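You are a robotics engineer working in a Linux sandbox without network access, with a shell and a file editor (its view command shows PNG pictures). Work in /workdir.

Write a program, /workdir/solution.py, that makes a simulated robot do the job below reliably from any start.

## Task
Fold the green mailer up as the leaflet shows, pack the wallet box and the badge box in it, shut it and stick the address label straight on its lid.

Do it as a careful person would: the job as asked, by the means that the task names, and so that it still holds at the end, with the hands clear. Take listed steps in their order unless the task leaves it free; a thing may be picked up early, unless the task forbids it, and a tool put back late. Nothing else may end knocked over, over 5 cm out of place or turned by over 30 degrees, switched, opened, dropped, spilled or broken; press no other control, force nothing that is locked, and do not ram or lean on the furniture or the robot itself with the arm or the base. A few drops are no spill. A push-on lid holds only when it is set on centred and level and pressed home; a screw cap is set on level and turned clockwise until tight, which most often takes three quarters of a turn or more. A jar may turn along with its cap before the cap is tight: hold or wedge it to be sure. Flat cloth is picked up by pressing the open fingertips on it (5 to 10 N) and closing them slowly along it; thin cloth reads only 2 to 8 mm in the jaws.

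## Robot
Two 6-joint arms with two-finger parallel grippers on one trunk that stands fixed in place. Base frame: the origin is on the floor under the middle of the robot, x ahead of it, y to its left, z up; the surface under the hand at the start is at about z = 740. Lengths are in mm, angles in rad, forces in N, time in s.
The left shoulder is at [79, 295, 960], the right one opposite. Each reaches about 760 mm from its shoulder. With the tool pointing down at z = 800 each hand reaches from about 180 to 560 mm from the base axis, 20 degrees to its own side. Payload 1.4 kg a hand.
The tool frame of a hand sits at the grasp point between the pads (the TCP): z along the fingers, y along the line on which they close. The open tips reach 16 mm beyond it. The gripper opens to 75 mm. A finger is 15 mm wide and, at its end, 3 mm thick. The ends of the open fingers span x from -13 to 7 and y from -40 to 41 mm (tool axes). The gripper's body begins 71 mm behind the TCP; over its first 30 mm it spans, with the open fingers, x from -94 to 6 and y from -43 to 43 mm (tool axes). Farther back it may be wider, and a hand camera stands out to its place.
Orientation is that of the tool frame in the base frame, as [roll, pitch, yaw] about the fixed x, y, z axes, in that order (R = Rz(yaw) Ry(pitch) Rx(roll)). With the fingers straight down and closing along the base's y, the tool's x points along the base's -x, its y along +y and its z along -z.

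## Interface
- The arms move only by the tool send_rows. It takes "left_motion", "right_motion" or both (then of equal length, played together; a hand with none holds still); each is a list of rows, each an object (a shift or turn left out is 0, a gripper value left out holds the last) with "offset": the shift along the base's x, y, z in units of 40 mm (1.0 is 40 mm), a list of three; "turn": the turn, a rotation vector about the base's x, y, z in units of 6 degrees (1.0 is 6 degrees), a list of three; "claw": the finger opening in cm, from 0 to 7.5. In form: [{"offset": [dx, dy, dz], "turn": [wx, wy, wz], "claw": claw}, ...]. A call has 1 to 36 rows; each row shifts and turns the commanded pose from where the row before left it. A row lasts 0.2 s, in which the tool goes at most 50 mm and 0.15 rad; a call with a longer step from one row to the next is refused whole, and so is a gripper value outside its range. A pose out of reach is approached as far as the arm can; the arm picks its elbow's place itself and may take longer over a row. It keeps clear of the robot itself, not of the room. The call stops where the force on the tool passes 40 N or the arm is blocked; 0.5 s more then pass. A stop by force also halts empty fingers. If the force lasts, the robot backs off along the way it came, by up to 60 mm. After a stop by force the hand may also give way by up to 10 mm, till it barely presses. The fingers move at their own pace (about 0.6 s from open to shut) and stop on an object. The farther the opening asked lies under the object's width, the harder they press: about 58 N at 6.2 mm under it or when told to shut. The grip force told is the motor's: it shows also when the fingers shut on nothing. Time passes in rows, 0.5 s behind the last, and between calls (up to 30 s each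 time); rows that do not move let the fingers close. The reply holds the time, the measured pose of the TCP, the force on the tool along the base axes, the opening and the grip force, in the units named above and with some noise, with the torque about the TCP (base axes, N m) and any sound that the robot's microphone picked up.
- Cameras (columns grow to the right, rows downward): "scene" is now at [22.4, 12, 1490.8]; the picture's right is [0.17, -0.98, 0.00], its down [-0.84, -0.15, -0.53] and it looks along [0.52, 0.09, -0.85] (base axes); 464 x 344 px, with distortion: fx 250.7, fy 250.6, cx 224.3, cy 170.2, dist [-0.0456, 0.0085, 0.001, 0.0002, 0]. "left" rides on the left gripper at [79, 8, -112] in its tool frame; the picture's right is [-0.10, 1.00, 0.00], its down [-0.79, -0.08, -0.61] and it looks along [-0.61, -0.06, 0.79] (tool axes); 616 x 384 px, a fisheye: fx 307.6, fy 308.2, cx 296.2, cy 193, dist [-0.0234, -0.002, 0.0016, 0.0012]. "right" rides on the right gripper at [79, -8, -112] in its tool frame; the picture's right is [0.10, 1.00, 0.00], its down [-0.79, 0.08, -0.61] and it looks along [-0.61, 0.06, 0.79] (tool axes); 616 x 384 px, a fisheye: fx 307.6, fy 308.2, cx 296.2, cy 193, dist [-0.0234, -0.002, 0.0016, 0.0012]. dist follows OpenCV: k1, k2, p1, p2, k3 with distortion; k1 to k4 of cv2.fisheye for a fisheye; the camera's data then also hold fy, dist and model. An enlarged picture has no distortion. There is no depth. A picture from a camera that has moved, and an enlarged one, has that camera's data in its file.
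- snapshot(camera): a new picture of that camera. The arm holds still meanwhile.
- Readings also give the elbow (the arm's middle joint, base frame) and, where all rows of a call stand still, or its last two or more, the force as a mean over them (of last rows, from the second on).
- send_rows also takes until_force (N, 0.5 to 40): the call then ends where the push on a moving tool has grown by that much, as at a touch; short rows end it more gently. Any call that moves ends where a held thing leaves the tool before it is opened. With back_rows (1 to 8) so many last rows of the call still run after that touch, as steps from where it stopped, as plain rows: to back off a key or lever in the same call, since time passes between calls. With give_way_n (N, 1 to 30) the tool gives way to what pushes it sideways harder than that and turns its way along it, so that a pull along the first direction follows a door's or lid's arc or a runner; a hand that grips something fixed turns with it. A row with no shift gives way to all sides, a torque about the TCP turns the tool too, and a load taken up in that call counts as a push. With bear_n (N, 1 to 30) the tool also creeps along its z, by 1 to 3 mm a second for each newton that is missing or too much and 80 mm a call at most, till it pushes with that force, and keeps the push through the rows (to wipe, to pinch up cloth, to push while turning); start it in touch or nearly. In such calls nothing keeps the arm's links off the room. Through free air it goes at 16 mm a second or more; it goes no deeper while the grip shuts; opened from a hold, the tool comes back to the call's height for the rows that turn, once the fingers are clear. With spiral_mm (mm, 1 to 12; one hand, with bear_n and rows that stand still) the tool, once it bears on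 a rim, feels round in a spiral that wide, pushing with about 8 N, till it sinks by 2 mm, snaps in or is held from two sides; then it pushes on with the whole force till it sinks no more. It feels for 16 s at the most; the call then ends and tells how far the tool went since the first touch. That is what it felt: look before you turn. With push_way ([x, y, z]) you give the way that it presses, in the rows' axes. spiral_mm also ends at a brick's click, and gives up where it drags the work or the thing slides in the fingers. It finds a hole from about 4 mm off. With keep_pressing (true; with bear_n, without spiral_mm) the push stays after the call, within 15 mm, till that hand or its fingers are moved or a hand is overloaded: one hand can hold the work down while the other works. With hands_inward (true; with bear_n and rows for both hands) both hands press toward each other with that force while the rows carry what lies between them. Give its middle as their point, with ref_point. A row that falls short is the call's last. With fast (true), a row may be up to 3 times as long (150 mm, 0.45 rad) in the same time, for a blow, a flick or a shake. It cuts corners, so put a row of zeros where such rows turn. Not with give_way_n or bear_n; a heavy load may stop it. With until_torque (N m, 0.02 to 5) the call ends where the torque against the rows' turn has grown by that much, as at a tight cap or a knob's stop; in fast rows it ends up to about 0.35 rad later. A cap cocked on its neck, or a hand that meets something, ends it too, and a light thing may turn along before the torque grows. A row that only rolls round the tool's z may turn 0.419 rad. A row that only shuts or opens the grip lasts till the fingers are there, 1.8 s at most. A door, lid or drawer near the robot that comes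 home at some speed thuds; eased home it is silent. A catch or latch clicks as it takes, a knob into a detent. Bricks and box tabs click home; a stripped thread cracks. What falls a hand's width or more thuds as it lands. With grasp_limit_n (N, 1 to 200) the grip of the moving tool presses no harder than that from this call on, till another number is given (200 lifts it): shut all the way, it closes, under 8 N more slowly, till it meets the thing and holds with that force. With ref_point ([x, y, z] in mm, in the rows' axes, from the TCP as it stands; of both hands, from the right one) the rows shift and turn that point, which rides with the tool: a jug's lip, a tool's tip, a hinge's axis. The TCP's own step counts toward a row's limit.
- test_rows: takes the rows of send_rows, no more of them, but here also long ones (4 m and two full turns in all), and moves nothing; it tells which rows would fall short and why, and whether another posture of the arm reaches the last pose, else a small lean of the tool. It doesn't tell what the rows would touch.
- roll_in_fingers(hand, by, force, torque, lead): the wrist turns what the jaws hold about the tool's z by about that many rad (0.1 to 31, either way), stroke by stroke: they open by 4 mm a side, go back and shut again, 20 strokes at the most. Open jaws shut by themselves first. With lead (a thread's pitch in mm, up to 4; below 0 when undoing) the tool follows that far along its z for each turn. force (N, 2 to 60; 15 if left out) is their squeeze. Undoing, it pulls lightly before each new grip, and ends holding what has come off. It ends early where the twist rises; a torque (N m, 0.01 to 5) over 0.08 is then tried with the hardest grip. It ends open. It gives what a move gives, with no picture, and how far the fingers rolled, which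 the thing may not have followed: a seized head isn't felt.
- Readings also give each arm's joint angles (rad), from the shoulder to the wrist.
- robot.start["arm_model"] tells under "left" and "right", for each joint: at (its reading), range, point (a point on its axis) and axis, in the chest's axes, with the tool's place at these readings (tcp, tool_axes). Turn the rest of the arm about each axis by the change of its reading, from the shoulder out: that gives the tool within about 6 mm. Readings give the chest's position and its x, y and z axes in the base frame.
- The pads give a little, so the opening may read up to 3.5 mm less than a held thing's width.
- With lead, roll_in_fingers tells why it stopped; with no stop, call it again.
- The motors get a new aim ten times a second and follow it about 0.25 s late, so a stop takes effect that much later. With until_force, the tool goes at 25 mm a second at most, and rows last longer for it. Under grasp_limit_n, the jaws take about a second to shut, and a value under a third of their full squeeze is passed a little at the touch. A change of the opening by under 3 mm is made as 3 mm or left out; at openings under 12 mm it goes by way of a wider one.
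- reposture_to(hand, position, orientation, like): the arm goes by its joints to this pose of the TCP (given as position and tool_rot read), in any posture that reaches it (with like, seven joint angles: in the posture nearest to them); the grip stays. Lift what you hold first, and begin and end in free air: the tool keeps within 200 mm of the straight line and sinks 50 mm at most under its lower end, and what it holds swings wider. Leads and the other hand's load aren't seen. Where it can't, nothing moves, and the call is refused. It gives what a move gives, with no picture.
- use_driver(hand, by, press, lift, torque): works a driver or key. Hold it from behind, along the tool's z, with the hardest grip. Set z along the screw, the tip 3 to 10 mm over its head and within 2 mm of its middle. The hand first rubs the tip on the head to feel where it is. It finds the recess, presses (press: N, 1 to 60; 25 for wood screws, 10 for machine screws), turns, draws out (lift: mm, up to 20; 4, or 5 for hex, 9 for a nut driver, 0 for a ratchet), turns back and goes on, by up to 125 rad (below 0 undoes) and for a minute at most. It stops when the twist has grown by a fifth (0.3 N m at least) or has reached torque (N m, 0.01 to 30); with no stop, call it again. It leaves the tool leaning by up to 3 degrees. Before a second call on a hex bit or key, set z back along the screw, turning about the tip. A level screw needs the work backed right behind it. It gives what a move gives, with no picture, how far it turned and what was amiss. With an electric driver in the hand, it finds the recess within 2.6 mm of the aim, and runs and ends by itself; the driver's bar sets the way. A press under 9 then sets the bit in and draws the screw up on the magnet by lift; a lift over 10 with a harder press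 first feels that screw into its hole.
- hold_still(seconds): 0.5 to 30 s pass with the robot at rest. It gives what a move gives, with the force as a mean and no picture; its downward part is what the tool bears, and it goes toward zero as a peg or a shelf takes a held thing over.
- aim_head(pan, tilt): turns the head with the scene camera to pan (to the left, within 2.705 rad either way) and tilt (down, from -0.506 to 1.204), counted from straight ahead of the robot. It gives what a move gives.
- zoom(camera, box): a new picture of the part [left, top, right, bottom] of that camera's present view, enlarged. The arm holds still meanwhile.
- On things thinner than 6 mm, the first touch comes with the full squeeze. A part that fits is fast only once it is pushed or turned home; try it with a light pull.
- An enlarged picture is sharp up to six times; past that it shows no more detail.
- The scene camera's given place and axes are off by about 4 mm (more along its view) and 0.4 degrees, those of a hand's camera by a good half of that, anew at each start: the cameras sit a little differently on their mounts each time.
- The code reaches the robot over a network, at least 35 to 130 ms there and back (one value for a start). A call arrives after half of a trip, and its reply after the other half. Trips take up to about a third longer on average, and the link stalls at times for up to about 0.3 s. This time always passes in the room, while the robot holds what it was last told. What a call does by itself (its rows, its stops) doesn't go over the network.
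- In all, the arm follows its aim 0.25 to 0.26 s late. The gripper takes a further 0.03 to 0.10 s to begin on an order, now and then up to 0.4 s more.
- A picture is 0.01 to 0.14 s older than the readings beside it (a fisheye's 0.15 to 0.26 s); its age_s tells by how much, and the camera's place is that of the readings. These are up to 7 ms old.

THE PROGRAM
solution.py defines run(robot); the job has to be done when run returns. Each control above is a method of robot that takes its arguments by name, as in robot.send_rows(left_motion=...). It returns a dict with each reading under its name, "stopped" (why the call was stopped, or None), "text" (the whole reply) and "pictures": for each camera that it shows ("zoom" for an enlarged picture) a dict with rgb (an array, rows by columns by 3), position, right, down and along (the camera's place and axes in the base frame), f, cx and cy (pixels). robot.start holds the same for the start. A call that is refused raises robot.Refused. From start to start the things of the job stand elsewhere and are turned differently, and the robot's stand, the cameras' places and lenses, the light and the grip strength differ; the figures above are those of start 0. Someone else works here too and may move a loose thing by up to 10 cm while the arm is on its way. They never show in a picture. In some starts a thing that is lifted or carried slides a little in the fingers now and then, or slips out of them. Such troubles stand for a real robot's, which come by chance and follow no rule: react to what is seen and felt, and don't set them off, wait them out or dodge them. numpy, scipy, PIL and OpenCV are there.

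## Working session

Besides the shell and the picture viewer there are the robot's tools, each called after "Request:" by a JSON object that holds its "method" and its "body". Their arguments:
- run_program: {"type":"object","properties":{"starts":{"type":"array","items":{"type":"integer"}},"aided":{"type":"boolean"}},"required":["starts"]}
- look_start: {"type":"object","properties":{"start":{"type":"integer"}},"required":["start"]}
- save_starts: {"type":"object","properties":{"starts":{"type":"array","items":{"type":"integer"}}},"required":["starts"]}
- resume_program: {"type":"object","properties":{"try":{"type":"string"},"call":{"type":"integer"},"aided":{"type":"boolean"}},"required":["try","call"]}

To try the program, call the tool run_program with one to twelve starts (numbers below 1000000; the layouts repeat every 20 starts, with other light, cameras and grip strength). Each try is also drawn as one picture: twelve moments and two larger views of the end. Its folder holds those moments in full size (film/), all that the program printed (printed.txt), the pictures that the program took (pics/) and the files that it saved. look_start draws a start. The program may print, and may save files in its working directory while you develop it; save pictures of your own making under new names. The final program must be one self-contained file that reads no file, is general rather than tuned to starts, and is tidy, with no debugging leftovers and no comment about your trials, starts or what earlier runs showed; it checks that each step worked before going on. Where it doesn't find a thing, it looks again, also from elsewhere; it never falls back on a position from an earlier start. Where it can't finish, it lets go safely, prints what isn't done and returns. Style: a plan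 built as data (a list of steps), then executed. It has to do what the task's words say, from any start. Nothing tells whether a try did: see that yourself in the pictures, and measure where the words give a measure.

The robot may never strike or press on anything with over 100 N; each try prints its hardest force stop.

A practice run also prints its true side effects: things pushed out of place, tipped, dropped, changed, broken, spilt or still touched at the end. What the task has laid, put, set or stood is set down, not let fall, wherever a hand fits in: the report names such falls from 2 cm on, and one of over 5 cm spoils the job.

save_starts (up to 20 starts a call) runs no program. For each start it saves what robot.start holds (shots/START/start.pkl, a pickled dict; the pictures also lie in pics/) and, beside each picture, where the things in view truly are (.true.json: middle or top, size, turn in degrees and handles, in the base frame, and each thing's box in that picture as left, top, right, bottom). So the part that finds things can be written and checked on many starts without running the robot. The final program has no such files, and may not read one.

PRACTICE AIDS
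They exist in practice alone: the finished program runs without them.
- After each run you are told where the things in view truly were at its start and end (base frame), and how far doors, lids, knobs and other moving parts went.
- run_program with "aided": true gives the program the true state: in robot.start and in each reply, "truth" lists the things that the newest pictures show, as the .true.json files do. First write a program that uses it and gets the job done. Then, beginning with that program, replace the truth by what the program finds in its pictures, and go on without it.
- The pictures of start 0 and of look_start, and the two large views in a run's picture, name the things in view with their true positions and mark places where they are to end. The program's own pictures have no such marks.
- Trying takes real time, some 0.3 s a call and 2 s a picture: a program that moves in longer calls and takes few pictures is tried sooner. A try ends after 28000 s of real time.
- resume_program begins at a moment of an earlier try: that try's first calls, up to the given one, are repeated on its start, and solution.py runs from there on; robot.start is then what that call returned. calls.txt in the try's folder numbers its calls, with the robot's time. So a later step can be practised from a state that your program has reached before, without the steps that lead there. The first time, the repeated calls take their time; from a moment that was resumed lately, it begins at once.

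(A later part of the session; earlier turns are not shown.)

```bash
cd /workdir && cat dev/d_look.py dev/g_label.py
```

```text
# ---------------------------------------------------------------- looking

def without_arms(hands, view):
    """A view with the arms marked as hiding what lies behind them."""
    for arm in hands.arms.values():
        points = balls(arm, arm.tool(), arm.width)
        hide(view, np.vstack([points, points[-7:-2] + 45 * UP]), np.r_[RADII, RADII[-7:-2]] * 1.15 + 4)
    return view


def lookout(hands, side, target, heading, steep, distance, width=0.0):
    """A pose in which a hand's camera looks at a target along about a heading and downward by so many degrees."""
    arm, tools = hands.arms[side], []
    toward = unit((arm.shoulder - target) * (1, 1, 0))
    for shift, extra in ((0, 0), (40, 0), (0, 10), (80, 0), (40, 15), (120, 0), (80, 25)):
        rot = turn(UP, heading) @ turn((0, 1, 0), steep + extra + 24 - 90) @ pointing()
        sight = turn(UP, heading) @ turn((0, 1, 0), steep + extra) @ (distance, 0, 0)
        tool = holding(rot, arm.mount[:3, 3], target + shift * toward - sight)
        tools.append(raised(tool, max(0, TABLE + 60 - carry(tool, TIP)[2])))
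    scores = ease(arm, np.array(tools), width, [], other=hands.filled(OTHER[side]))
    for solid in hands.solids():
        scores = np.minimum(scores, (solid.distance(balls(arm, np.array(tools), width)) - RADII).min(1) / 40)
    return tools[(scores > 0.7).argmax()] if scores.max() > 0.7 else None


def bearing(arm, point):
    return np.degrees(np.arctan2(*(point - arm.shoulder)[1::-1]))


def views(hands):
    """Pictures of the table: from the head, turned this way and that, and then from each hand."""
    for pan in (0, 0.3, -0.3):
        hands.rig.aim_head(pan)
        yield without_arms(hands, hands.rig.look("scene"))
    for side, arm in hands.arms.items():
        target = np.array([430, 230 * arm.sign, TABLE])
        tool = lookout(hands, side, target, bearing(arm, target), 70, 380)
        if tool is not None:
            hands.travel(side, tool)
            yield without_arms(hands, hands.rig.look(side))
            hands.draw_back(side)


def search(hands, name, finder):
    """What a finder makes of the first picture in which it finds something."""
    for view in views(hands):
        found = finder(view)
        if found is not None:
            hands.draw_back()
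            hands.rig.aim_head(0)
            return found
    raise Trouble(f"the {name} isn't to be seen")


def on_table(hands, right=-650):
    """Marks the cells of the table, up to some y on the right, that are within reach."""
    return (np.abs(XS - hands.near - 260) < 280) * ((YS < hands.left + 20) & (YS > right))[:, None]


def close_look(hands, view, solid, tint, margin=12):
    """The pose of a thing of some tint from an enlarged picture, or None if it isn't about where the solid is."""
    close = without_arms(hands, hands.rig.zoom(view, solid.corners(), margin))
    corners = carry(inv(solid.frame), solid.corners())
    place, share = match(close, Tints(close).votes(tint), corners, solid.frame)
    return place if share > 0.4 else None


def find_label(hands):
    def finder(view):
        place, score = spot_label(view, on_table(hands))
        return close_look(hands, view, block("label", place, LABEL), "white") if score > 0.3 else None

    hands.label = search(hands, "label", finder)
    hands.things["feeder"] = block("feeder", hands.label @ pose((0, 40, -FEEDER[2])), FEEDER)


def find_box(hands, name):
    def finder(view):
        if "feeder" in hands.things:
            hide(view, block("feeder", hands.things["feeder"].frame, np.add(FEEDER, 16)).corners())
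        place, score = spot_box(view, name, on_table(hands, -450))
        return close_look(hands, view, block(name, place, GOODS[name]), COLOURS[name]) if score > 0.3 else None

    hands.things[name] = block(name, search(hands, name, finder), GOODS[name])


def find_boxes(hands):
    for name in GOODS:
        find_box(hands, name)


def come_over(hands, name, tool, claw):
    """Bring the left hand over a box and see that this still lies where it did."""
    hands.travel("left", tool, claw)
    view, box = without_arms(hands, hands.rig.look("left")), hands.things[name]
    place, share = match(view, Tints(view).votes(COLOURS[name]), carry(inv(box.frame), box.corners()), box.frame)
    if share < 0.15 or np.linalg.norm(carry(place @ inv(box.frame), box.corners()) - box.corners(), axis=1).max() > 14:
        raise Trouble(f"the {name} isn't where it was")
    return place @ inv(box.frame)


def find_blank(hands):
    """Find the flat blank, the edges of the table and the leaflet."""
    def finder(view):
        place = spot_blank(view)
        if place is not None:
            hands.near, hands.left = table_edges(view)
            leaflet = spot_leaflet(view, place)[0]
            hands.things["leaflet"] = block("leaflet", leaflet, (430, 120, 290))
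        return place

    hands.mailer = Mailer(search(hands, "green mailer", finder))


def look(hands, before=None, unsure=()):
    """See where the mailer lies and how it is folded: as expected, as before, or otherwise at the creases named."""
    expected = hands.mailer
    shapes = [expected]
    if before is not None and before.angles != expected.angles:
        shapes.append(before.folded({name: expected.angles[name] for name in hands.latched}))
    corners = np.vstack([solid.corners() for shape in shapes + [expected.folded({name: angle}) for name in unsure for angle in (0, 45, 90)]
                         for solid in shape.solids()])

    def finder(view, margin=35, shifts=tuple(product((-60, 0, 60), (-60, 0, 60), (-0.3, 0, 0.3)))):
        close = hands.rig.zoom(view, corners, margin)
        misfit, mailer = min((Fit(close, shape, unsure, hands.latched).best(shifts) for shape in shapes), key=lambda fit: fit[0])
        return mailer if misfit < 0.03 else None

    hands.mailer = finder(hands.rig.scene, 8, [(0, 0, 0)]) or search(hands, "green mailer", finder)


def look_at_lid(hands):
    """From above a lid that is ajar looks shut, so look at it from the side."""
    m = hands.mailer
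    for side, swing in product(SIDES, (10, 30, 50)):
        heading = yaw_of(m.place) + 90 + (90 - swing) * WAY[side]
        tool = lookout(hands, side, m.at("base", 0, 0, WALL + 25), heading, 18, 250)
        if tool is not None:
            hands.travel(side, tool)
            close = hands.rig.zoom(hands.rig.look(side), np.vstack([solid.corners() for lid in (30, 90) for solid in m.folded({"lid": lid}).solids()]))
            misfit, seen = Fit(close, m, ("lid",), hands.latched).best([(0, 0, 0)])
            hands.draw_back(side)
            if misfit < 0.03:
                hands.mailer = m.folded({"lid": min(seen.angles["lid"], 90)})
                return
    raise Trouble("the lid can't be made out")


def look_for_box(hands, name):
    """See whether a box lies in the mailer, or else where it does lie."""
    m, size = hands.mailer, GOODS[name]
    if m.angles["left outer wall"] > 80:
        mouth = block("mouth", m.place, (146, 98, WALL), WALL).corners()
        close = hands.rig.zoom(hands.rig.scene, mouth, 25)
        hide(close, mouth)
        if (getattr(Tints(close), COLOURS[name]) * close.hidden).sum() / close.hidden.sum() > 0.3 * size[0] * size[1] / (146 * 98):
            hands.floor += size[2]
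            del hands.things[name]
            return
    find_box(hands, name)


def look_for_label(hands):
    """See whether the label lies on the lid, or else where it does lie."""
    if hands.pinch is None:
        place = close_look(hands, hands.rig.scene, block("label", hands.mailer.place @ ON_LID, LABEL), "white", 25)
        if place is None:
            find_label(hands)
        else:
            hands.label = place


# Each sighting: how far the camera is swung round the blank, how steeply it looks down, and from how far.
TOUR = ((0, 62, 270), (-70, 55, 230), (-35, 85, 240), (35, 45, 230), (80, 70, 230), (30, 88, 210), (0, 45, 200))


def calibrate(hands):
    """Look at the flat blank from many sides, to learn where the hands and the cameras truly are."""
    rig = hands.rig
    scene = rig.look("scene")
    close = rig.zoom(scene, carry(hands.mailer.place, rim(OUTLINE)[0]))
    from_head = sight_blank(close, hands.mailer.place, 2)
    if from_head is None:
        raise Trouble("the outline of the blank can't be made out")
    calibration = Calibration(rig, level(close.pose @ inv(from_head[0])))
    for side, arm in rig.arms.items():
        middle, count = carry(calibration.blank, (0, 40, 0)), 0
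        for swing, steep, distance in TOUR:
            tool = lookout(hands, side, middle, bearing(arm, middle) + swing * arm.sign, steep, distance)
            if tool is not None:
                hands.travel(side, tool)
                count += calibration.add(side, rig.look(side))
        hands.draw_back(side)
        if count < 3:
            raise Trouble(f"the {side} hand's camera doesn't see enough of the blank")
    hands.mailer = Mailer(calibration.blank)
    rig.head_error = inv(scene.told) @ calibration.blank @ from_head[0] @ inv(close.pose) @ scene.pose
    rig.look("scene")


# ---------------------------------------------------------------- the label

class Pinch:
    """The jaws on the label's free end, in its frame, with the fingers turned from its length by a slant."""

    def __init__(self, slant, face):
        self.slant, self.along = slant, turn(UP, slant) @ (0, 1, 0)
        self.point = np.array([14 * np.sin(np.radians(slant)), -28.5, 0])
        self.grip = hand(self.point, self.along, face * np.cross(self.along, UP))

    def tool(self, pitch, height=0.0, back=0.0, width=0.0):
        """The pose with the fingers pitched down and the lower fingertip at a height over the pinch."""
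        tipped = about(self.point, np.cross(UP, self.along), pitch)
        return pose(height * UP - back * self.along + width / 2 * tipped[:3, 2]) @ tipped @ self.grip

    def picking(self, pitch):
        under = 14 * np.tan(np.radians(pitch)) + 6
        width = max((under + 10) / np.cos(np.radians(pitch)), 26)
        steps = [(-under, 40, width), (-under, 0, width), (-2, 0, width), (0, 0, 0), (15, -4, 0), (35, -9, 0), (70, -19, 0)]
        return np.array([self.tool(pitch, *step) for step in steps]), [step[2] for step in steps]

    def laying(self, pitch):
        hover = 82 * np.sin(np.radians(pitch)) + 10
        return np.array([self.tool(pitch, *step) for step in ((hover + 25, 0), (hover, 0), (5, 0), (9, 0), (9, 24), (35, 28))])


def best_pitch(hands, frame, paths, widths, touched=()):
    """The merit and the ease of the best of some paths of the right hand, which get steeper, and its index."""
    scores = hands.rate("right", frame @ np.array(paths), widths, touched=touched)
    merits = np.minimum(scores, 0.8) - 0.06 * np.arange(len(paths))
    return merits.max(), scores[merits.argmax()], merits.argmax()


def plan_label(hands):
    """The best pinch for both taking the label and laying it, with the ease and the hand's pitch for each."""
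    options, picks, lays = [], (20, 30, 40, 50), (20, 28, 36)
    for pinch in [hands.pinch] if hands.pinch else [Pinch(slant, face) for slant in range(-75, 76, 15) for face in (1, -1)]:
        paths, widths = zip(*map(pinch.picking, picks))
        picking = best_pitch(hands, hands.label, paths, np.max(widths, 0), ("feeder",))
        if picking[1] > -0.3:
            laying = best_pitch(hands, hands.mailer.place @ ON_LID, list(map(pinch.laying, lays)), 0, ("lid", "flap", "front wall"))
            options.append((min(picking[0], laying[0]) + 0.3 * (picking[0] + laying[0]) - abs(pinch.slant) / 400,
                            min(picking[1], laying[1]), pinch, picks[picking[2]], lays[laying[2]]))
    return max(options, key=lambda option: option[0], default=(0, -1, None, 0, 0))[1:]


def take_label(hands, pinch, pitch):
    """Pinch the label's free end and peel it off the feeder."""
    rig, (path, widths) = hands.rig, pinch.picking(pitch)
    hands.travel("right", hands.label @ path[0], widths[0])
    place = close_look(hands, rig.scene, block("label", hands.label, LABEL), "white")
    if place is None or np.linalg.norm(gap(place, hands.label)) > 8:
        raise Trouble("the label isn't where it was")
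    behind, under, touch, shut, *peel = hands.label @ path
    rig.settle("right", 2, 2)
    rig.move({"right": [under, touch, Mark(shut, 0, rows=8, gradual=True), Mark(shut, rows=3)]}, step=6, grasp_limit_n=25)
    hands.pinch = pinch
    rig.move({"right": peel}, step=5)


def aim_label(hands, hover):
    """With the label held over the lid: see how it lies in the fingers, and give the motion that puts it right."""
    rig, fix = hands.rig, np.eye(4)
    corners = carry(inv(hands.pinch.grip), block("label", pose(), LABEL).corners()[:4])
    meant = carry(hover, corners)
    for _ in range(3):
        rig.move({"right": [fix @ hover]}, step=8)
        rig.settle("right")
        tool = hands.arms["right"].tool()
        close = without_arms(hands, rig.zoom(rig.scene, carry(tool, corners), 12))
        seen, share = match(close, Tints(close).votes("white"), corners, tool)
        if share < 0.2:
            hands.pinch = None
            raise Trouble("the label isn't between the fingers")
        found = carry(seen, corners)
        shift, skew = (meant - found).mean(0) * (1, 1, 0), np.degrees(np.cross(unit(found[1] - found[0]), unit(meant[1] - meant[0]))[2])
        fix = pose(shift) @ about(found.mean(0), UP, skew) @ fix
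        if np.linalg.norm(shift) < 2 and abs(skew) < 1:
            break
    return fix


def lay_label(hands):
    """Lay the label on the lid, and let it go once the other hand holds it down."""
    rig = hands.rig
    score, pinch, pick, lay = plan_label(hands)
    hands.need(score, "take the label to the lid")
    path = hands.mailer.place @ ON_LID @ pinch.laying(lay)
    hold, room = hands.find_hold("left", [(12, 17)], [], filling(hands.arms["right"], path[2:]), 30)
    hands.need(room, "hold the label down")
    if hands.pinch is None:
        take_label(hands, pinch, pick)
    hands.travel("right", path[0])
    _, _, down, opened, away, off = aim_label(hands, path[1]) @ path
    rig.move({"right": [down]}, step=4)
    hands.press("left", hold, 8)
    hands.pinch = None
    rig.move({"right": [Mark(down, 8, rows=3), opened, away, off]}, step=4, slips=1)
    hands.draw_back("right")
    hands.let_go("left")


def smooth_label(hands):
    """Dab the label down all over, from its middle outward, while the other hand keeps the mailer still."""
    spots = sorted(((x, y) for x in range(-24, 25, 12) for y in np.linspace(-37, 37, 7)), key=np.linalg.norm)
    places = carry(hands.label, np.c_[spots, np.zeros(len(spots))])
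    hold, room = hands.find_hold("left", [(-55, 0)], [], np.c_[places + 10 * UP, np.full(len(spots), 8)], 50)
    rots = ROTATIONS[ROTATIONS[:, 2, 2] < -0.75]
    scores = hands.rate("right", np.stack([hand_on(rots, place) for place in places[-4:]], 1), 0,
                        other=filling(hands.arms["left"], hold.tool, 50))
    best = (np.minimum(scores, 0.8) - rots[:, 2, 2]).argmax()
    hands.need(min(room, scores[best]), "smooth the label")
    tools = [hand_on(rots[best], place) for place in places]
    hands.press("left", hold, 10)
    hands.travel("right", raised(tools[0], 20))
    hands.rig.move({"right": [mark for tool in tools for mark in (
        raised(tool, 9), raised(tool, 7), Mark(tool, force=-7 * UP, rows=2), Mark(tool, force=-7 * UP), Mark(raised(tool, 9), rows=2))]}, step=20)
```

```bash
cd /workdir && cat dev/f_pack.py; sed -n 1,30p dev/c_things.py; cat dev/e40.py; cat tools/full.py
```

```text
# ---------------------------------------------------------------- packing

def box_routes(start, stops, goal, tilt=0):
    """Poses of a box on its way through some stops to a goal, where it is tilted, for each way round that it can turn."""
    places = np.array([start[:3, 3], *stops, goal[:3, 3]])
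    lengths = np.linalg.norm(np.diff(places, axis=0), axis=1)
    places = np.vstack([places[:1]] + [np.linspace(a, b, int(length / 45) + 2)[1:]
                                       for a, b, length in zip(places, places[1:], lengths)])
    gone = np.r_[0, np.linalg.norm(np.diff(places[:, :2], axis=0), axis=1).cumsum()]
    shares = np.minimum(gone / max(gone[-1] - 150, gone[-1] / 2, 1), 1)
    least = wrap(yaw_of(goal) - yaw_of(start), 180)
    return [pose(places, turn(goal[:3, 0], shares * tilt) @ turn(UP, yaw_of(start) + shares * by))
            for by in (least, least - 180 * np.sign(least))]


def plan_carry(hands, name, routes):
    """The ease of the best grasp and route for a box, and the tool's poses along it."""
    width = GOODS[name][1]
    rots = np.concatenate([turn((0, 1, 0), face * np.arange(-30, 51, 10)) @ pointing(face=(face, 0, 0)) for face in (1, -1)])
    grasps = hand_on(rots, (0, 0, 5) + 6 * rots[:, :, 2] * (1, 1, 0))
    options = []
    for route in routes:
        paths = route @ grasps[:, None]
        scores = hands.rate("left", np.concatenate([raised(paths[:, :1], 30), paths], 1),
                            [75, 75] + [width + 4] * (len(route) - 1), touched=(name, "front wall", "back wall", "lid"))
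        merits = np.minimum(scores, 0.8) - 0.2 * rots[:, 2, 2] - 0.01 * len(options)
        options.append((merits.max(), scores[merits.argmax()], paths[merits.argmax()]))
    return max(options, key=lambda option: option[0])[1:]


def carry_box(hands, name, path):
    """Take a box across its width, carry it low and set it down. If it meets something, put it back."""
    rig, arm, width = hands.rig, hands.arms["left"], GOODS[name][1]

    def check_grip():
        if abs(arm.width - width) > 5:
            raise Trouble(f"the {name} isn't between the fingers")

    grasp = come_over(hands, name, raised(path[0], 30), 75) @ path[0]
    rig.move({"left": [raised(grasp, 22)]}, step=8)
    rig.settle("left", 3, 2)
    rig.move({"left": [grasp, Mark(grasp, 0, rows=7)]}, step=10, grasp_limit_n=16)
    try:
        check_grip()
        rig.move({"left": list(path[1:-2])}, step=16)
        rig.settle("left", 2, 2)
        check_grip()
        rig.move({"left": [path[-2], Mark(path[-1], force=-1.5 * UP)]}, step=8)
    except Trouble:
        if abs(arm.width - width) < 5:
            gone = np.linalg.norm(path[:, :3, 3] - arm.tool()[:3, 3], axis=1).argmin()
            rig.move({"left": [*path[:gone][::-1], path[0], Mark(path[0], 75, rows=5), raised(path[0], 30)]}, step=12)
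        raise
    rig.move({"left": [Mark(path[-1], width + 8, rows=4), raised(path[-1], 20), path[-3]]}, step=8)


def pack(hands, name):
    """Lay a box in the middle of the mailer, on top of what is there."""
    m, start = hands.mailer, hands.things[name].frame
    stops = [start[:3, 3] + 28 * UP] + [m.at("base", *p) for p in ((-215, -20, 32), (-160, -20, 76), (0, -8, 76), (0, 5, 48))]
    score, path = plan_carry(hands, name, box_routes(start, stops, m.place @ pose((0, 13, hands.floor + 7)), 13))
    hands.need(score, f"pack the {name}")
    carry_box(hands, name, path)


# ---------------------------------------------------------------- shutting

def pinch_lid(hands, side, shapes, other):
    """Hold the upright lid by reaching over its flat wing."""
    way = WAY[side]
    fingers = turn(UP, way * np.arange(-10, 61, 10)) @ (-way, 0, 0)
    grasps = np.concatenate([hand((way * 59, y, CARD / 2), fingers, face * np.cross(fingers, UP))
                             for face in (1, -1) for y in (145, 160, 172)])
    paths = np.stack([shapes[0].frames["lid"] @ grasps @ pose((0, 0, -d)) for d in (95, 45, 0, 0)], 1)
    scores = hands.rate(side, paths, [36, 36, 36, 3], shapes[:1] * 3 + [shapes[-4]], ("lid", f"{side} wing"), other)
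    hands.need(scores.max(), "hold the lid")
    outside, _, grasp, _ = paths[scores.argmax()]
    hands.travel(side, outside, 36)
    hands.rig.move({side: [grasp, Mark(grasp, 0, rows=5), Mark(grasp, force=-6 * UP, rows=4)]}, step=12, grasp_limit_n=50)
    return [Mark(grasp, rows=3), Mark(grasp, 36, rows=4), outside]


# The front fingertip's way round the crease of a wing or the flap: outward and forward of the crease, the opening,
# the fold's angle and the push for each 100 mm of crease.
TAB_IN = [(37, 10, 10, 20, 2.4), (33, 20, 20, 37, 2.8), (25, 29, 32, 55, 2.6), (14, 35, 42, 73, 2.2), (0, 36, 46, 93, 2),
          (-20, 33, 43, 123, 1.8), (-38, 31, 39, 140, 1.5)]
TAB_OUT = [(-38, 27, 30, 150, 0), (-38, 65, 72, 100, 0), (30, 65, 72, 90, 0)]


def fold_tab(hands, side, tab):
    """Funnel a wing or the flap between the jaws, one finger behind the lid, and squeeze it toward the lid."""
    m, rig, holder = hands.mailer.folded({"lid": min(hands.mailer.angles["lid"], 6)}), hands.rig, OTHER[side]
    _, _, at, out = PANELS[tab]
    start, along, length = m.angles[tab], np.cross(out, UP), 1.5 if tab == "flap" else 0.9
    first = [(*(turn(UP, start) @ (r, -off, 0))[:2], 10, start, 0) for r, off in ((60, 30), (38, 14))]
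    moments = np.array(first + [moment for moment in TAB_IN if moment[3] > start + 8] + TAB_OUT)
    shapes, widths = [m.folded({tab: angle}) for angle in moments[:, 3]], moments[:, 2]
    places = carry(m.frames["lid"], at + (WAY[side] * 15 * (tab == "flap"), 0, 0) + moments[:, :2] @ (out, UP))
    fingers = turn(UP, np.arange(-45, 46, 7.5)) @ -out
    rots = m.frames["lid"][:3, :3] @ np.concatenate([turn(along, slant) @ pointing(fingers, face * np.cross(fingers, UP))
                                                     for slant in (0, -12, 12) for face in (1, -1)])
    forward = rots[:, None, :, 1] * np.sign(rots[:, None, :, 1] @ m.way(UP, "lid"))[..., None]
    paths = holding(rots[:, None], TIP, places - forward * widths[:, None] / 2)
    scores = hands.rate(side, paths, widths, shapes, (tab, "lid"))
    best = (np.minimum(scores, 1.1) - np.linspace(0, 0.15, len(scores))).argmax()
    hands.need(scores[best], f"fold the {tab}")
    filled = filling(hands.arms[side], paths[best], 45)
    hands.draw_back(side)
    if tab == "flap":
        leave = pinch_lid(hands, holder, shapes, filled)
    else:
        hold, room = hands.find_hold(holder, [(0, 2), (-20, 2), (20, 2)], shapes, filled)
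        hands.need(room, "hold the mailer down")
        hands.press(holder, hold, 11)
        leave = [Mark(hold.tool, rows=2), raised(hold.tool, 25)]
    marks = [Mark(tool, width, shape.way(UP, tab) * push * length, gradual=True)
             for tool, width, shape, push in zip(paths[best], widths, shapes, moments[:, 4])]
    hands.travel(side, marks[0].tool, widths[0])
    rig.follow({side: marks[1:-3]}, slips=2, grasp_limit_n=15)
    rig.move({side: [marks[-3]._replace(rows=4)]}, slips=2)
    rig.wait(12)
    rig.move({side: [marks[-2]._replace(rows=5), marks[-1]]}, step=10, slips=2)
    hands.mailer = shapes[-1]
    hands.draw_back(side)
    rig.move({holder: leave}, step=15)


def side_holds(mailer, side, outward=80):
    """Poses in which the open fingertips stand on the top of a side wall, clear of the lid's way."""
    way = WAY[side]
    return np.array([holding(mailer.place[:3, :3] @ turn((0, 1, 0), way * lean) @ pointing(face=(-way, 0, 0)),
                             (7, 0, 16), mailer.at("base", way * outward, 0, WALL + 5 * np.tan(np.radians(lean))))
                     for lean in (15, 22, 30)])


# The jaws astride the lid's front edge: the angles of lid and flap, the hand's tilt, the opening, and the two pushes.
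LID_DOWN = [(15, 88, 0, 75, 3, 0), (30, 88, 2, 75, 3.2, 0), (44, 88, 10, 62, 3, 0), (48, 117, 14, 33, 3, 2.6),
            (55, 117, 20, 33, 2.7, 2.6), (62, 117, 27, 33, 2.4, 2.6), (69, 117, 32, 33, 2.2, 2.6),
            (72, 100, 14, 50, 2.4, 0), (78, 92, 5, 75, 2.4, 0), (87, 90, 3, 75, 3, 0)]


def plan_lid(hands, side):
    m, way, holder = hands.mailer, WAY[side], OTHER[side]
    start = m.angles["lid"]
    moments = np.array([(start, 88, start / 5, 75, 0, 0)] * 3 + [moment for moment in LID_DOWN if moment[0] > min(start + 5, 45)])
    shapes, widths = [m.folded({"lid": lid, "flap": flap}) for lid, flap in moments[:, :2]], moments[:, 3]
    offs, lifts = np.r_[12, 12, 2, np.zeros(len(moments) - 3)], np.r_[50, np.zeros(len(moments) - 1)]
    paths = []
    for x in (0, 20):
        places = np.array([shape.at("lid", way * x, 180, -off) + lift * UP for shape, off, lift in zip(shapes, offs, lifts)])
        for lean in range(0, 51, 10):
            for face in (1, -1):
                rots = m.place[:3, :3] @ turn((1, 0, 0), moments[:, 2]) @ turn((0, 1, 0), way * lean) @ pointing(face=(face, 0, 0))
                back = rots[:, :, 1] * np.sign(rots[:, :, 1] @ m.way((0, 1, 0)))[:, None]
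                paths.append(holding(rots, TIP, places - back * widths[:, None] / 2 - 5.5 * np.sin(np.radians(lean)) * rots[:, :, 2]))
    paths, holds, options = np.array(paths), side_holds(m, holder), []
    rooms = hands.rate(holder, np.stack([raised(holds, 25), holds, holds, holds], 1), 50, [m, *shapes[2::len(shapes) // 3][:3]],
                       (*side_walls(holder), f"{holder} front ear", f"{holder} back ear", f"{holder} wing", "lid"))
    for index, (hold, room) in enumerate(zip(holds, rooms)):
        scores = hands.rate(side, paths, widths, shapes, ("lid", "flap"), filling(hands.arms[holder], hold, 50))
        best = (np.minimum(scores, 1) - np.linspace(0, 0.1, len(scores))).argmax()
        options.append((min(scores[best], room, 0.9), -index, paths[best]))
    score, index, path = max(options, key=lambda option: option[:2])
    marks = [Mark(tool, width, on_lid * shape.way(UP, "lid") + on_flap * shape.way(UP, "flap"), gradual=True)
             for tool, shape, (_, _, _, width, on_lid, on_flap) in zip(path, shapes, moments)]
    return score, side, -index, marks


def shut_lid(hands):
    """Lower the lid with one fingertip while the other holds the flap in, so that it passes inside the front wall."""
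    m, rig = hands.mailer, hands.rig
    score, side, index, marks = max((plan_lid(hands, side) for side in SIDES), key=lambda option: option[0])
    hands.need(score, "shut the lid")
    holder = OTHER[side]
    hands.draw_back(side)
    for outward in (81, 77, 73):
        hands.press(holder, Mark(side_holds(m, holder, outward)[index], 50), 15)
        if hands.arms[holder].miss()[2] < 4:
            break
        hands.let_go(holder, 45)
    hands.travel(side, marks[0].tool, 75)
    rig.move({side: marks[1:3]}, step=10)
    rig.follow({side: marks[3:]}, every_way=True, slips=2, grasp_limit_n=12)
    rig.move({side: [marks[-1]._replace(force=-14 * UP, rows=6)]})
    rig.wait(5)
    hands.mailer = m.folded({"lid": 90, "flap": 90, "left wing": 90, "right wing": 90})


def press_lid(hands):
    """Press the lid home near its front edge, which wedges its flap behind the front wall."""
    m = hands.mailer
    shut = m.folded({"lid": 90})
    rots = ROTATIONS[ROTATIONS[:, 2, 2] < -0.8]
    paths = np.stack([hand_on(rots, place) for place in (m.at("lid", 0, 185, 0) + 20 * UP, shut.at("lid", 0, 185, 0))], 1)
    merits = {side: np.minimum(hands.rate(side, paths, 0, [m, shut], ("lid", "flap")), 1) - 2 * rots[:, 2, 2] for side in SIDES}
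    side = max(SIDES, key=lambda side: merits[side].max())
    above, down = paths[merits[side].argmax()]
    hands.need(merits[side].max() + 2 * down[2, 2], "press the lid home")
    force = min(22, strongest(hands.arms[side], down))
    hands.travel(side, above)
    hands.rig.move({side: [Mark(down, force=-2 * UP, rows=4), Mark(down, force=-force * UP, rows=4)]}, step=8)
    hands.rig.wait(4)
    hands.rig.move({side: [Mark(down, rows=3), raised(down, 40)]}, step=8)
    hands.mailer, hands.floor = shut, WALL


# ---------------------------------------------------------------- seeing the other things

GOODS = {"wallet box": (85, 52, 18), "badge box": (80, 45, 17)}
COLOURS = {"wallet box": "dark", "badge box": "yellow"}
LABEL, FEEDER = (60, 85, 0), (120, 118, 75)
ON_LID = pose((12, 0, WALL))
CELL = 4.0
XS, YS = np.arange(-100, 1100, CELL), np.arange(-850, 950, CELL)


def laid_out(view, image, z=TABLE):
    """An image of a view's size laid out on a level plane; rows follow YS and columns XS."""
    x, y = np.meshgrid(XS, YS)
    return np.nan_to_num(sample(image.astype(np.float32), view.project(np.stack([x, y, 0 * x + z], -1))))


def hide(view, points, radii=None):
    """Note that balls, or else the hull of the points, cover part of a view."""
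    at = view.project(points).clip(-5000, 5000).astype(np.int32)
    if radii is None:
        cv2.fillConvexPoly(view.hidden, cv2.convexHull(at), 1)
        return
    depths = carry(inv(view.pose), points)[:, 2]
    for place, depth, radius in zip(at.tolist(), depths, radii):
        if depth > radius:
            cv2.circle(view.hidden, place, int(view.focal[0] * radius / depth + 1), 1, -1)


def run(robot): go(robot)
NEAR=[248,200,188,188,188,200,200,200,256,184,244,196,292,192,288,196,248,200,192,188]
LEFT=[610,614,442,606,554,542,498,574,658,538,554,506,490,550,594,486,498,566,550,502]
def come_over(*a): return np.eye(4)
def full(n,upto=99):
    l=LAY[n]; L,F=feeder(n); rng=np.random.default_rng(n)
    th={'feeder':F,'leaflet':block('leaflet',flat(max(NEAR[n]+390,l[3]+297)+60,l[4],-90),(430,120,290))}
    for k,p in zip(GOODS,(l[6:8],l[8:10])): th[k]=block(k,flat(*p,rng.uniform(0,180)),GOODS[k])
    h=H(*l[3:6],{},th); h.near=NEAR[n]; h.left=LEFT[n]; h.label=L; out=[]; t=time.time()
    def go(f,*a):
        r=Rehearsal(h,h.mailer.place); s=r.room_for(f,*a); return r,s
    for i,(w,s) in enumerate(STEPS.items()):
        if i==0 or i>upto: continue
        for rep in range(2 if 'stand' in w else 1):
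            if 'slide' in w and s.done(h,0): out.append('-'); continue
            if rep and s.done(h,0): continue
            if s.place:
                r,_=go(make_room,s.place,*s.act); p=r.mailer.place
                if np.linalg.norm(gap(p,h.mailer.place))>0.01: out.append(f'>({p[0,3]:.0f},{p[1,3]:.0f},{yaw_of(p):.0f}|{r.room:.1f}|{clearance(h,between(h.mailer.place,p,6)).min():.0f})'); h.mailer=r.mailer
            r,sc=go(*s.act); out.append(short(w)[:1].lower()+short(w)[2:]+f'{int(10*sc)}'+'!!'*bool(sc<0.3))
            if 'slide' in w: h.things=r.things; out.append(str(h.things[s.act[1]].frame[:2,3].astype(int)))
            if 'pack' in w: h.floor+=18; h.things.pop(s.act[1])
            if 'press the lid' in w: h.floor=WALL
            if 'lay the' in w: h.label=h.mailer.place@ON_LID
            a=dict(AFTER.get(w,{}))
            if 'stand' in w: a[s.act[1]]=r.mailer.angles[s.act[1]]*0.97
            h.mailer=h.mailer.folded(a)
    print(n,' '.join(out),f'{time.time()-t:.0f}s',flush=True)
```

```bash
cd /workdir && grep -h "out of reach" runs/099_start*/log.txt | cut -c1-420 | head -12; cat dev/dbg.py; sed -n 1,120p dev/x_dev.py | head -75; cat tools/s.sh
```

```text
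   ! 383 ["left hand out of reach, approached as far as the arm can: row 11 (row 11: the arm would meet the robot's body; short by 3.0 mm and 0.035 rad)"]
PRINT Trying to crease the right inner wall: a move went out of reach, approached as far as the arm can: row 11 (row 11: the arm would meet the robot's body; short by 3.0 mm and 0.035 rad).
   ! 556 ['left hand out of reach, approached as far as the arm can: row 3 (row 3: the arm would meet the other arm; short by 6.0 mm and 0.0 rad)']
PRINT Trying to lay the label on the lid: a move went out of reach, approached as far as the arm can: row 3 (row 3: the arm would meet the other arm; short by 6.0 mm and 0.0 rad).
   ! 156 ["left hand out of reach, approached as far as the arm can: row 22 (row 22: the arm would meet the robot's body; short by 5.0 mm and 0.052 rad)"]
PRINT Trying to stand the back wall up: a move went out of reach, approached as far as the arm can: row 22 (row 22: the arm would meet the robot's body; short by 5.0 mm and 0.052 rad).


# ---------------------------------------------------------------- development only
import sys, pickle, time, traceback
np.set_printoptions(precision=1, suppress=True, linewidth=200)
LOG = open('log.txt', 'w', buffering=1)
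def log(*a):
    LOG.write(' '.join(map(str, a)) + '\n')
class Spy:
    def __init__(s, robot, calls=0):
        s._r = robot; s.start = robot.start; s.Refused = robot.Refused; s.calls = calls; s.truth = {}; s.last = {}
        s.eat(robot.start)
    def eat(s, r):
        for t in r.get('truth') or []: s.truth[t['name'].replace('green mailer ', '')] = dict(t, call=s.calls)
        s.last = r
    def __getattr__(s, name):
        f = getattr(s._r, name)
        def g(**kw):
            r = f(**kw); s.calls += 1; s.eat(r)
            extra = [l for l in r['text'].split('\n') if any(w in l for w in ('sound', 'heard', 'click', 'reach', 'stopped', 'thud', 'left the'))]
            if extra: log('   !', s.calls, extra)
            return r
        return g
    def angles(s):
        short = lambda n: ''.join(w[0] for w in n.split()).upper() if n != 'left outer wall' or True else n
        out = ' '.join(f"{short(n)}={t['now']:.1f}" for n, t in sorted(s.truth.items()) if 'now' in t and t['call'] == s.calls and abs(t['now']) > 0.3)
        m = s.truth.get('green mailer')
        return out + (f" M={m['centre']} {m['yaw']} t{m['tilt']}" if m else '')
def state(rig, side, tag='', frame=None):
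    a = rig.arms[side]; F = np.eye(4) if frame is None else inv(frame); R = F[:3, :3]
    log(f'[{rig.robot.calls}]', tag, side[0], 'tip', carry(F, a.tip()), 'miss', R @ a.miss(), 'push', R @ a.push(), f'w{a.width:.0f}', rig.robot.angles())
import types
_m = types.ModuleType('sol'); sys.modules['sol'] = _m
def _register():
    for k, v in list(globals().items()):
        if isinstance(v, type) and v.__module__ in (__name__, 'sol', 'builtins') and k not in ('Spy',) and not k.startswith('_'):
            try: v.__module__ = 'sol'; setattr(_m, k, v)
            except TypeError: pass
def save(name, **things):
    _register()
    rig = things['rig']; robot = rig.robot; rig.robot = None
    pickle.dump(dict(things, calls=robot.calls), open(name + '.pkl', 'wb')); rig.robot = robot
def restore(robot, path):
    _register()
    d = pickle.load(open('/workdir/runs/' + path + '.pkl', 'rb'))
    d['rig'].robot = Spy(robot, d['calls'])
    return d
def keep(view, name):
    cv2.imwrite(name + '.png', view.rgb[:, :, ::-1])
    pickle.dump({k: v for k, v in view.__dict__.items()}, open(name + '.view', 'wb'))

FINE=[False]
_move=Rig.move
def _logged(rig,paths,step=30.0,slips=0,**o):
    o['slips']=slips
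    fr=sys._getframe(1); tag=fr.f_code.co_name
    n=len(next(iter(paths.values())))
    groups=[{s:p[i:i+1] for s,p in paths.items()} for i in range(n)] if FINE[0] and tag not in('travel','press','let_go') else [paths]
    for g in groups:
        try: _move(rig,g,step,**o)
        finally:
            for s in g:
                if tag not in('travel','let_go','press') or np.linalg.norm(rig.arms[s].miss())>9: brief(rig,s,tag)
Rig.move=_logged
_last=['']
def brief(rig,side,tag):
    a=rig.arms[side]; F=inv(HANDS[0].mailer.place) if HANDS else np.eye(4); R=F[:3,:3]; I=lambda v:','.join(str(int(round(x))) for x in v)
    now=set(re.sub(r'\.\d','',rig.robot.angles()).replace(', ',',').replace('] ',']').split()); d=' '.join(sorted(now-set(_last[0]))); _last[0]=now
    log(rig.robot.calls,tag[:5],side[0],I(carry(F,a.tip())),'m'+I(R@a.miss()),'f'+I(R@a.push()),f'w{a.width:.0f}',d)
import re
HANDS=[]
_need=Hands.need
def need(h,score,what):
    if type(h) is Hands: log('  need',what,round(float(score),2))
    _need(h,score,what)
Hands.need=need
TN={n:n for n in PANELS}|{'flap':'tuck flap','left wing':'left lid wing','right wing':'right lid wing'}
short=lambda n:''.join(w[0] for w in n.split()).upper()
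PICS=[]
_best=Fit.best
def best(f,shifts):
    r=_best(f,shifts); PICS.append((f.view,r[0],r[1])); return r
Fit.best=best
def seen(h,tag,c0,m=None):
    R=h.rig.robot; t=R.truth
    tr={n:t[TN[n]]['now'] for n in PANELS if 'now' in t.get(TN[n],{}) and t[TN[n]]['call']>c0}
    m=t.get('green mailer',{})
    old=getattr(h,'_ang',{}); h._ang=dict(h.mailer.angles)
    log(tag,' '.join(f"{short(n)}={a:.0f}"+(f"({tr[n]:.0f})" if n in tr and abs(tr[n]-a)>3 else '' if n in tr else '?') for n,a in h.mailer.angles.items() if abs(a-old.get(n,0))>3 or abs(tr.get(n,a)-a)>10),h.mailer.place[:2,3].round(),round(yaw_of(h.mailer.place)),m.get('centre'),m.get('yaw'),'fit',','.join(f'{p[1]*1000:.0f}' for p in PICS))
    if PICS:
        v=PICS[-1][0]; v.mailer=(h.mailer.place,h.mailer.angles); keep(v,f'{R.calls:03d}{tag}')
    PICS.clear()
def wrap_look(f,tag):
    def g(h,*a):
        c0=h.rig.robot.calls
        try: f(h,*a)
        finally: seen(h,tag,c0)
    return g
look=wrap_look(look,'SEEN'); look_at_lid=wrap_look(look_at_lid,'LID')
def off(h,name,place,per=180):
    t=h.rig.robot.truth.get(name)
    log('AT',name,place[:2,3].round(),round(yaw_of(place)),t and (place[:2,3]-t['centre'][:2]).round(),t and round(wrap(yaw_of(place)-t['yaw'],per),1),t and t['tilt'])
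_fb=find_box
def find_box(h,n): _fb(h,n); off(h,n,h.things[n].frame)
_fl=find_label
def find_label(h): _fl(h); off(h,'address label',h.label,360)
_co=come_over
def come_over(h,n,tool,claw):
    if type(h) is not Hands: return _co(h,n,tool,claw)
    c=h.rig.robot.calls; _l=h.rig.look
    def lk(cam): v=_l(cam); keep(v,f'{c:03d}over'); return v
    h.rig.look=lk
    try: d=_co(h,n,tool,claw)
    finally: del h.rig.look
    log('  over',gap(h.things[n].frame,d@h.things[n].frame)*[1,1,1,57,57,57]); return d
_drag=drag
def drag(h,goal):
    if type(h) is Hands: log('  DRAG to',goal[:2,3].round(),round(yaw_of(goal)))
    _drag(h,goal)
_attempt=attempt
STOP=[None]; PLAN=[]
def attempt(h,step):
    R=h.rig.robot
    if STOP[0] and STOP[0] in step.what: raise Trouble('STOP')
    if h.mailer is not None: HANDS[:]=[h]; h.left_groups=len(PLAN); save(f'{R.calls:03d}',rig=h.rig,hands=h)
#!/bin/bash
# summary of runs: tools/s.sh 087 [starts]
r=$1; shift
for d in $( [ $# -gt 0 ] && for s in "$@"; do echo /workdir/runs/${r}_start$s; done || ls -d /workdir/runs/${r}_start* ); do echo "#### $(basename $d)"
grep -E "${G:-^==|^SEEN|^LID|PRINT|DRAG|^AT|  IN|edges|   !}" $d/log.txt | sed -e 's/  */ /g' -e 's/\[ /[/g' -e 's/\.0\b//g' -e 's/\.\([] ]\)/\1/g' -e 's/ the / /g' -e 's/ cpu[0-9]*//' | cut -c1-${W:-150} | tail -${T:-400}; grep -A8 Traceback $d/log.txt >/dev/null && grep -B7 'PRINT CRASH' $d/log.txt | grep -v '[~^][~^]'; done
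```

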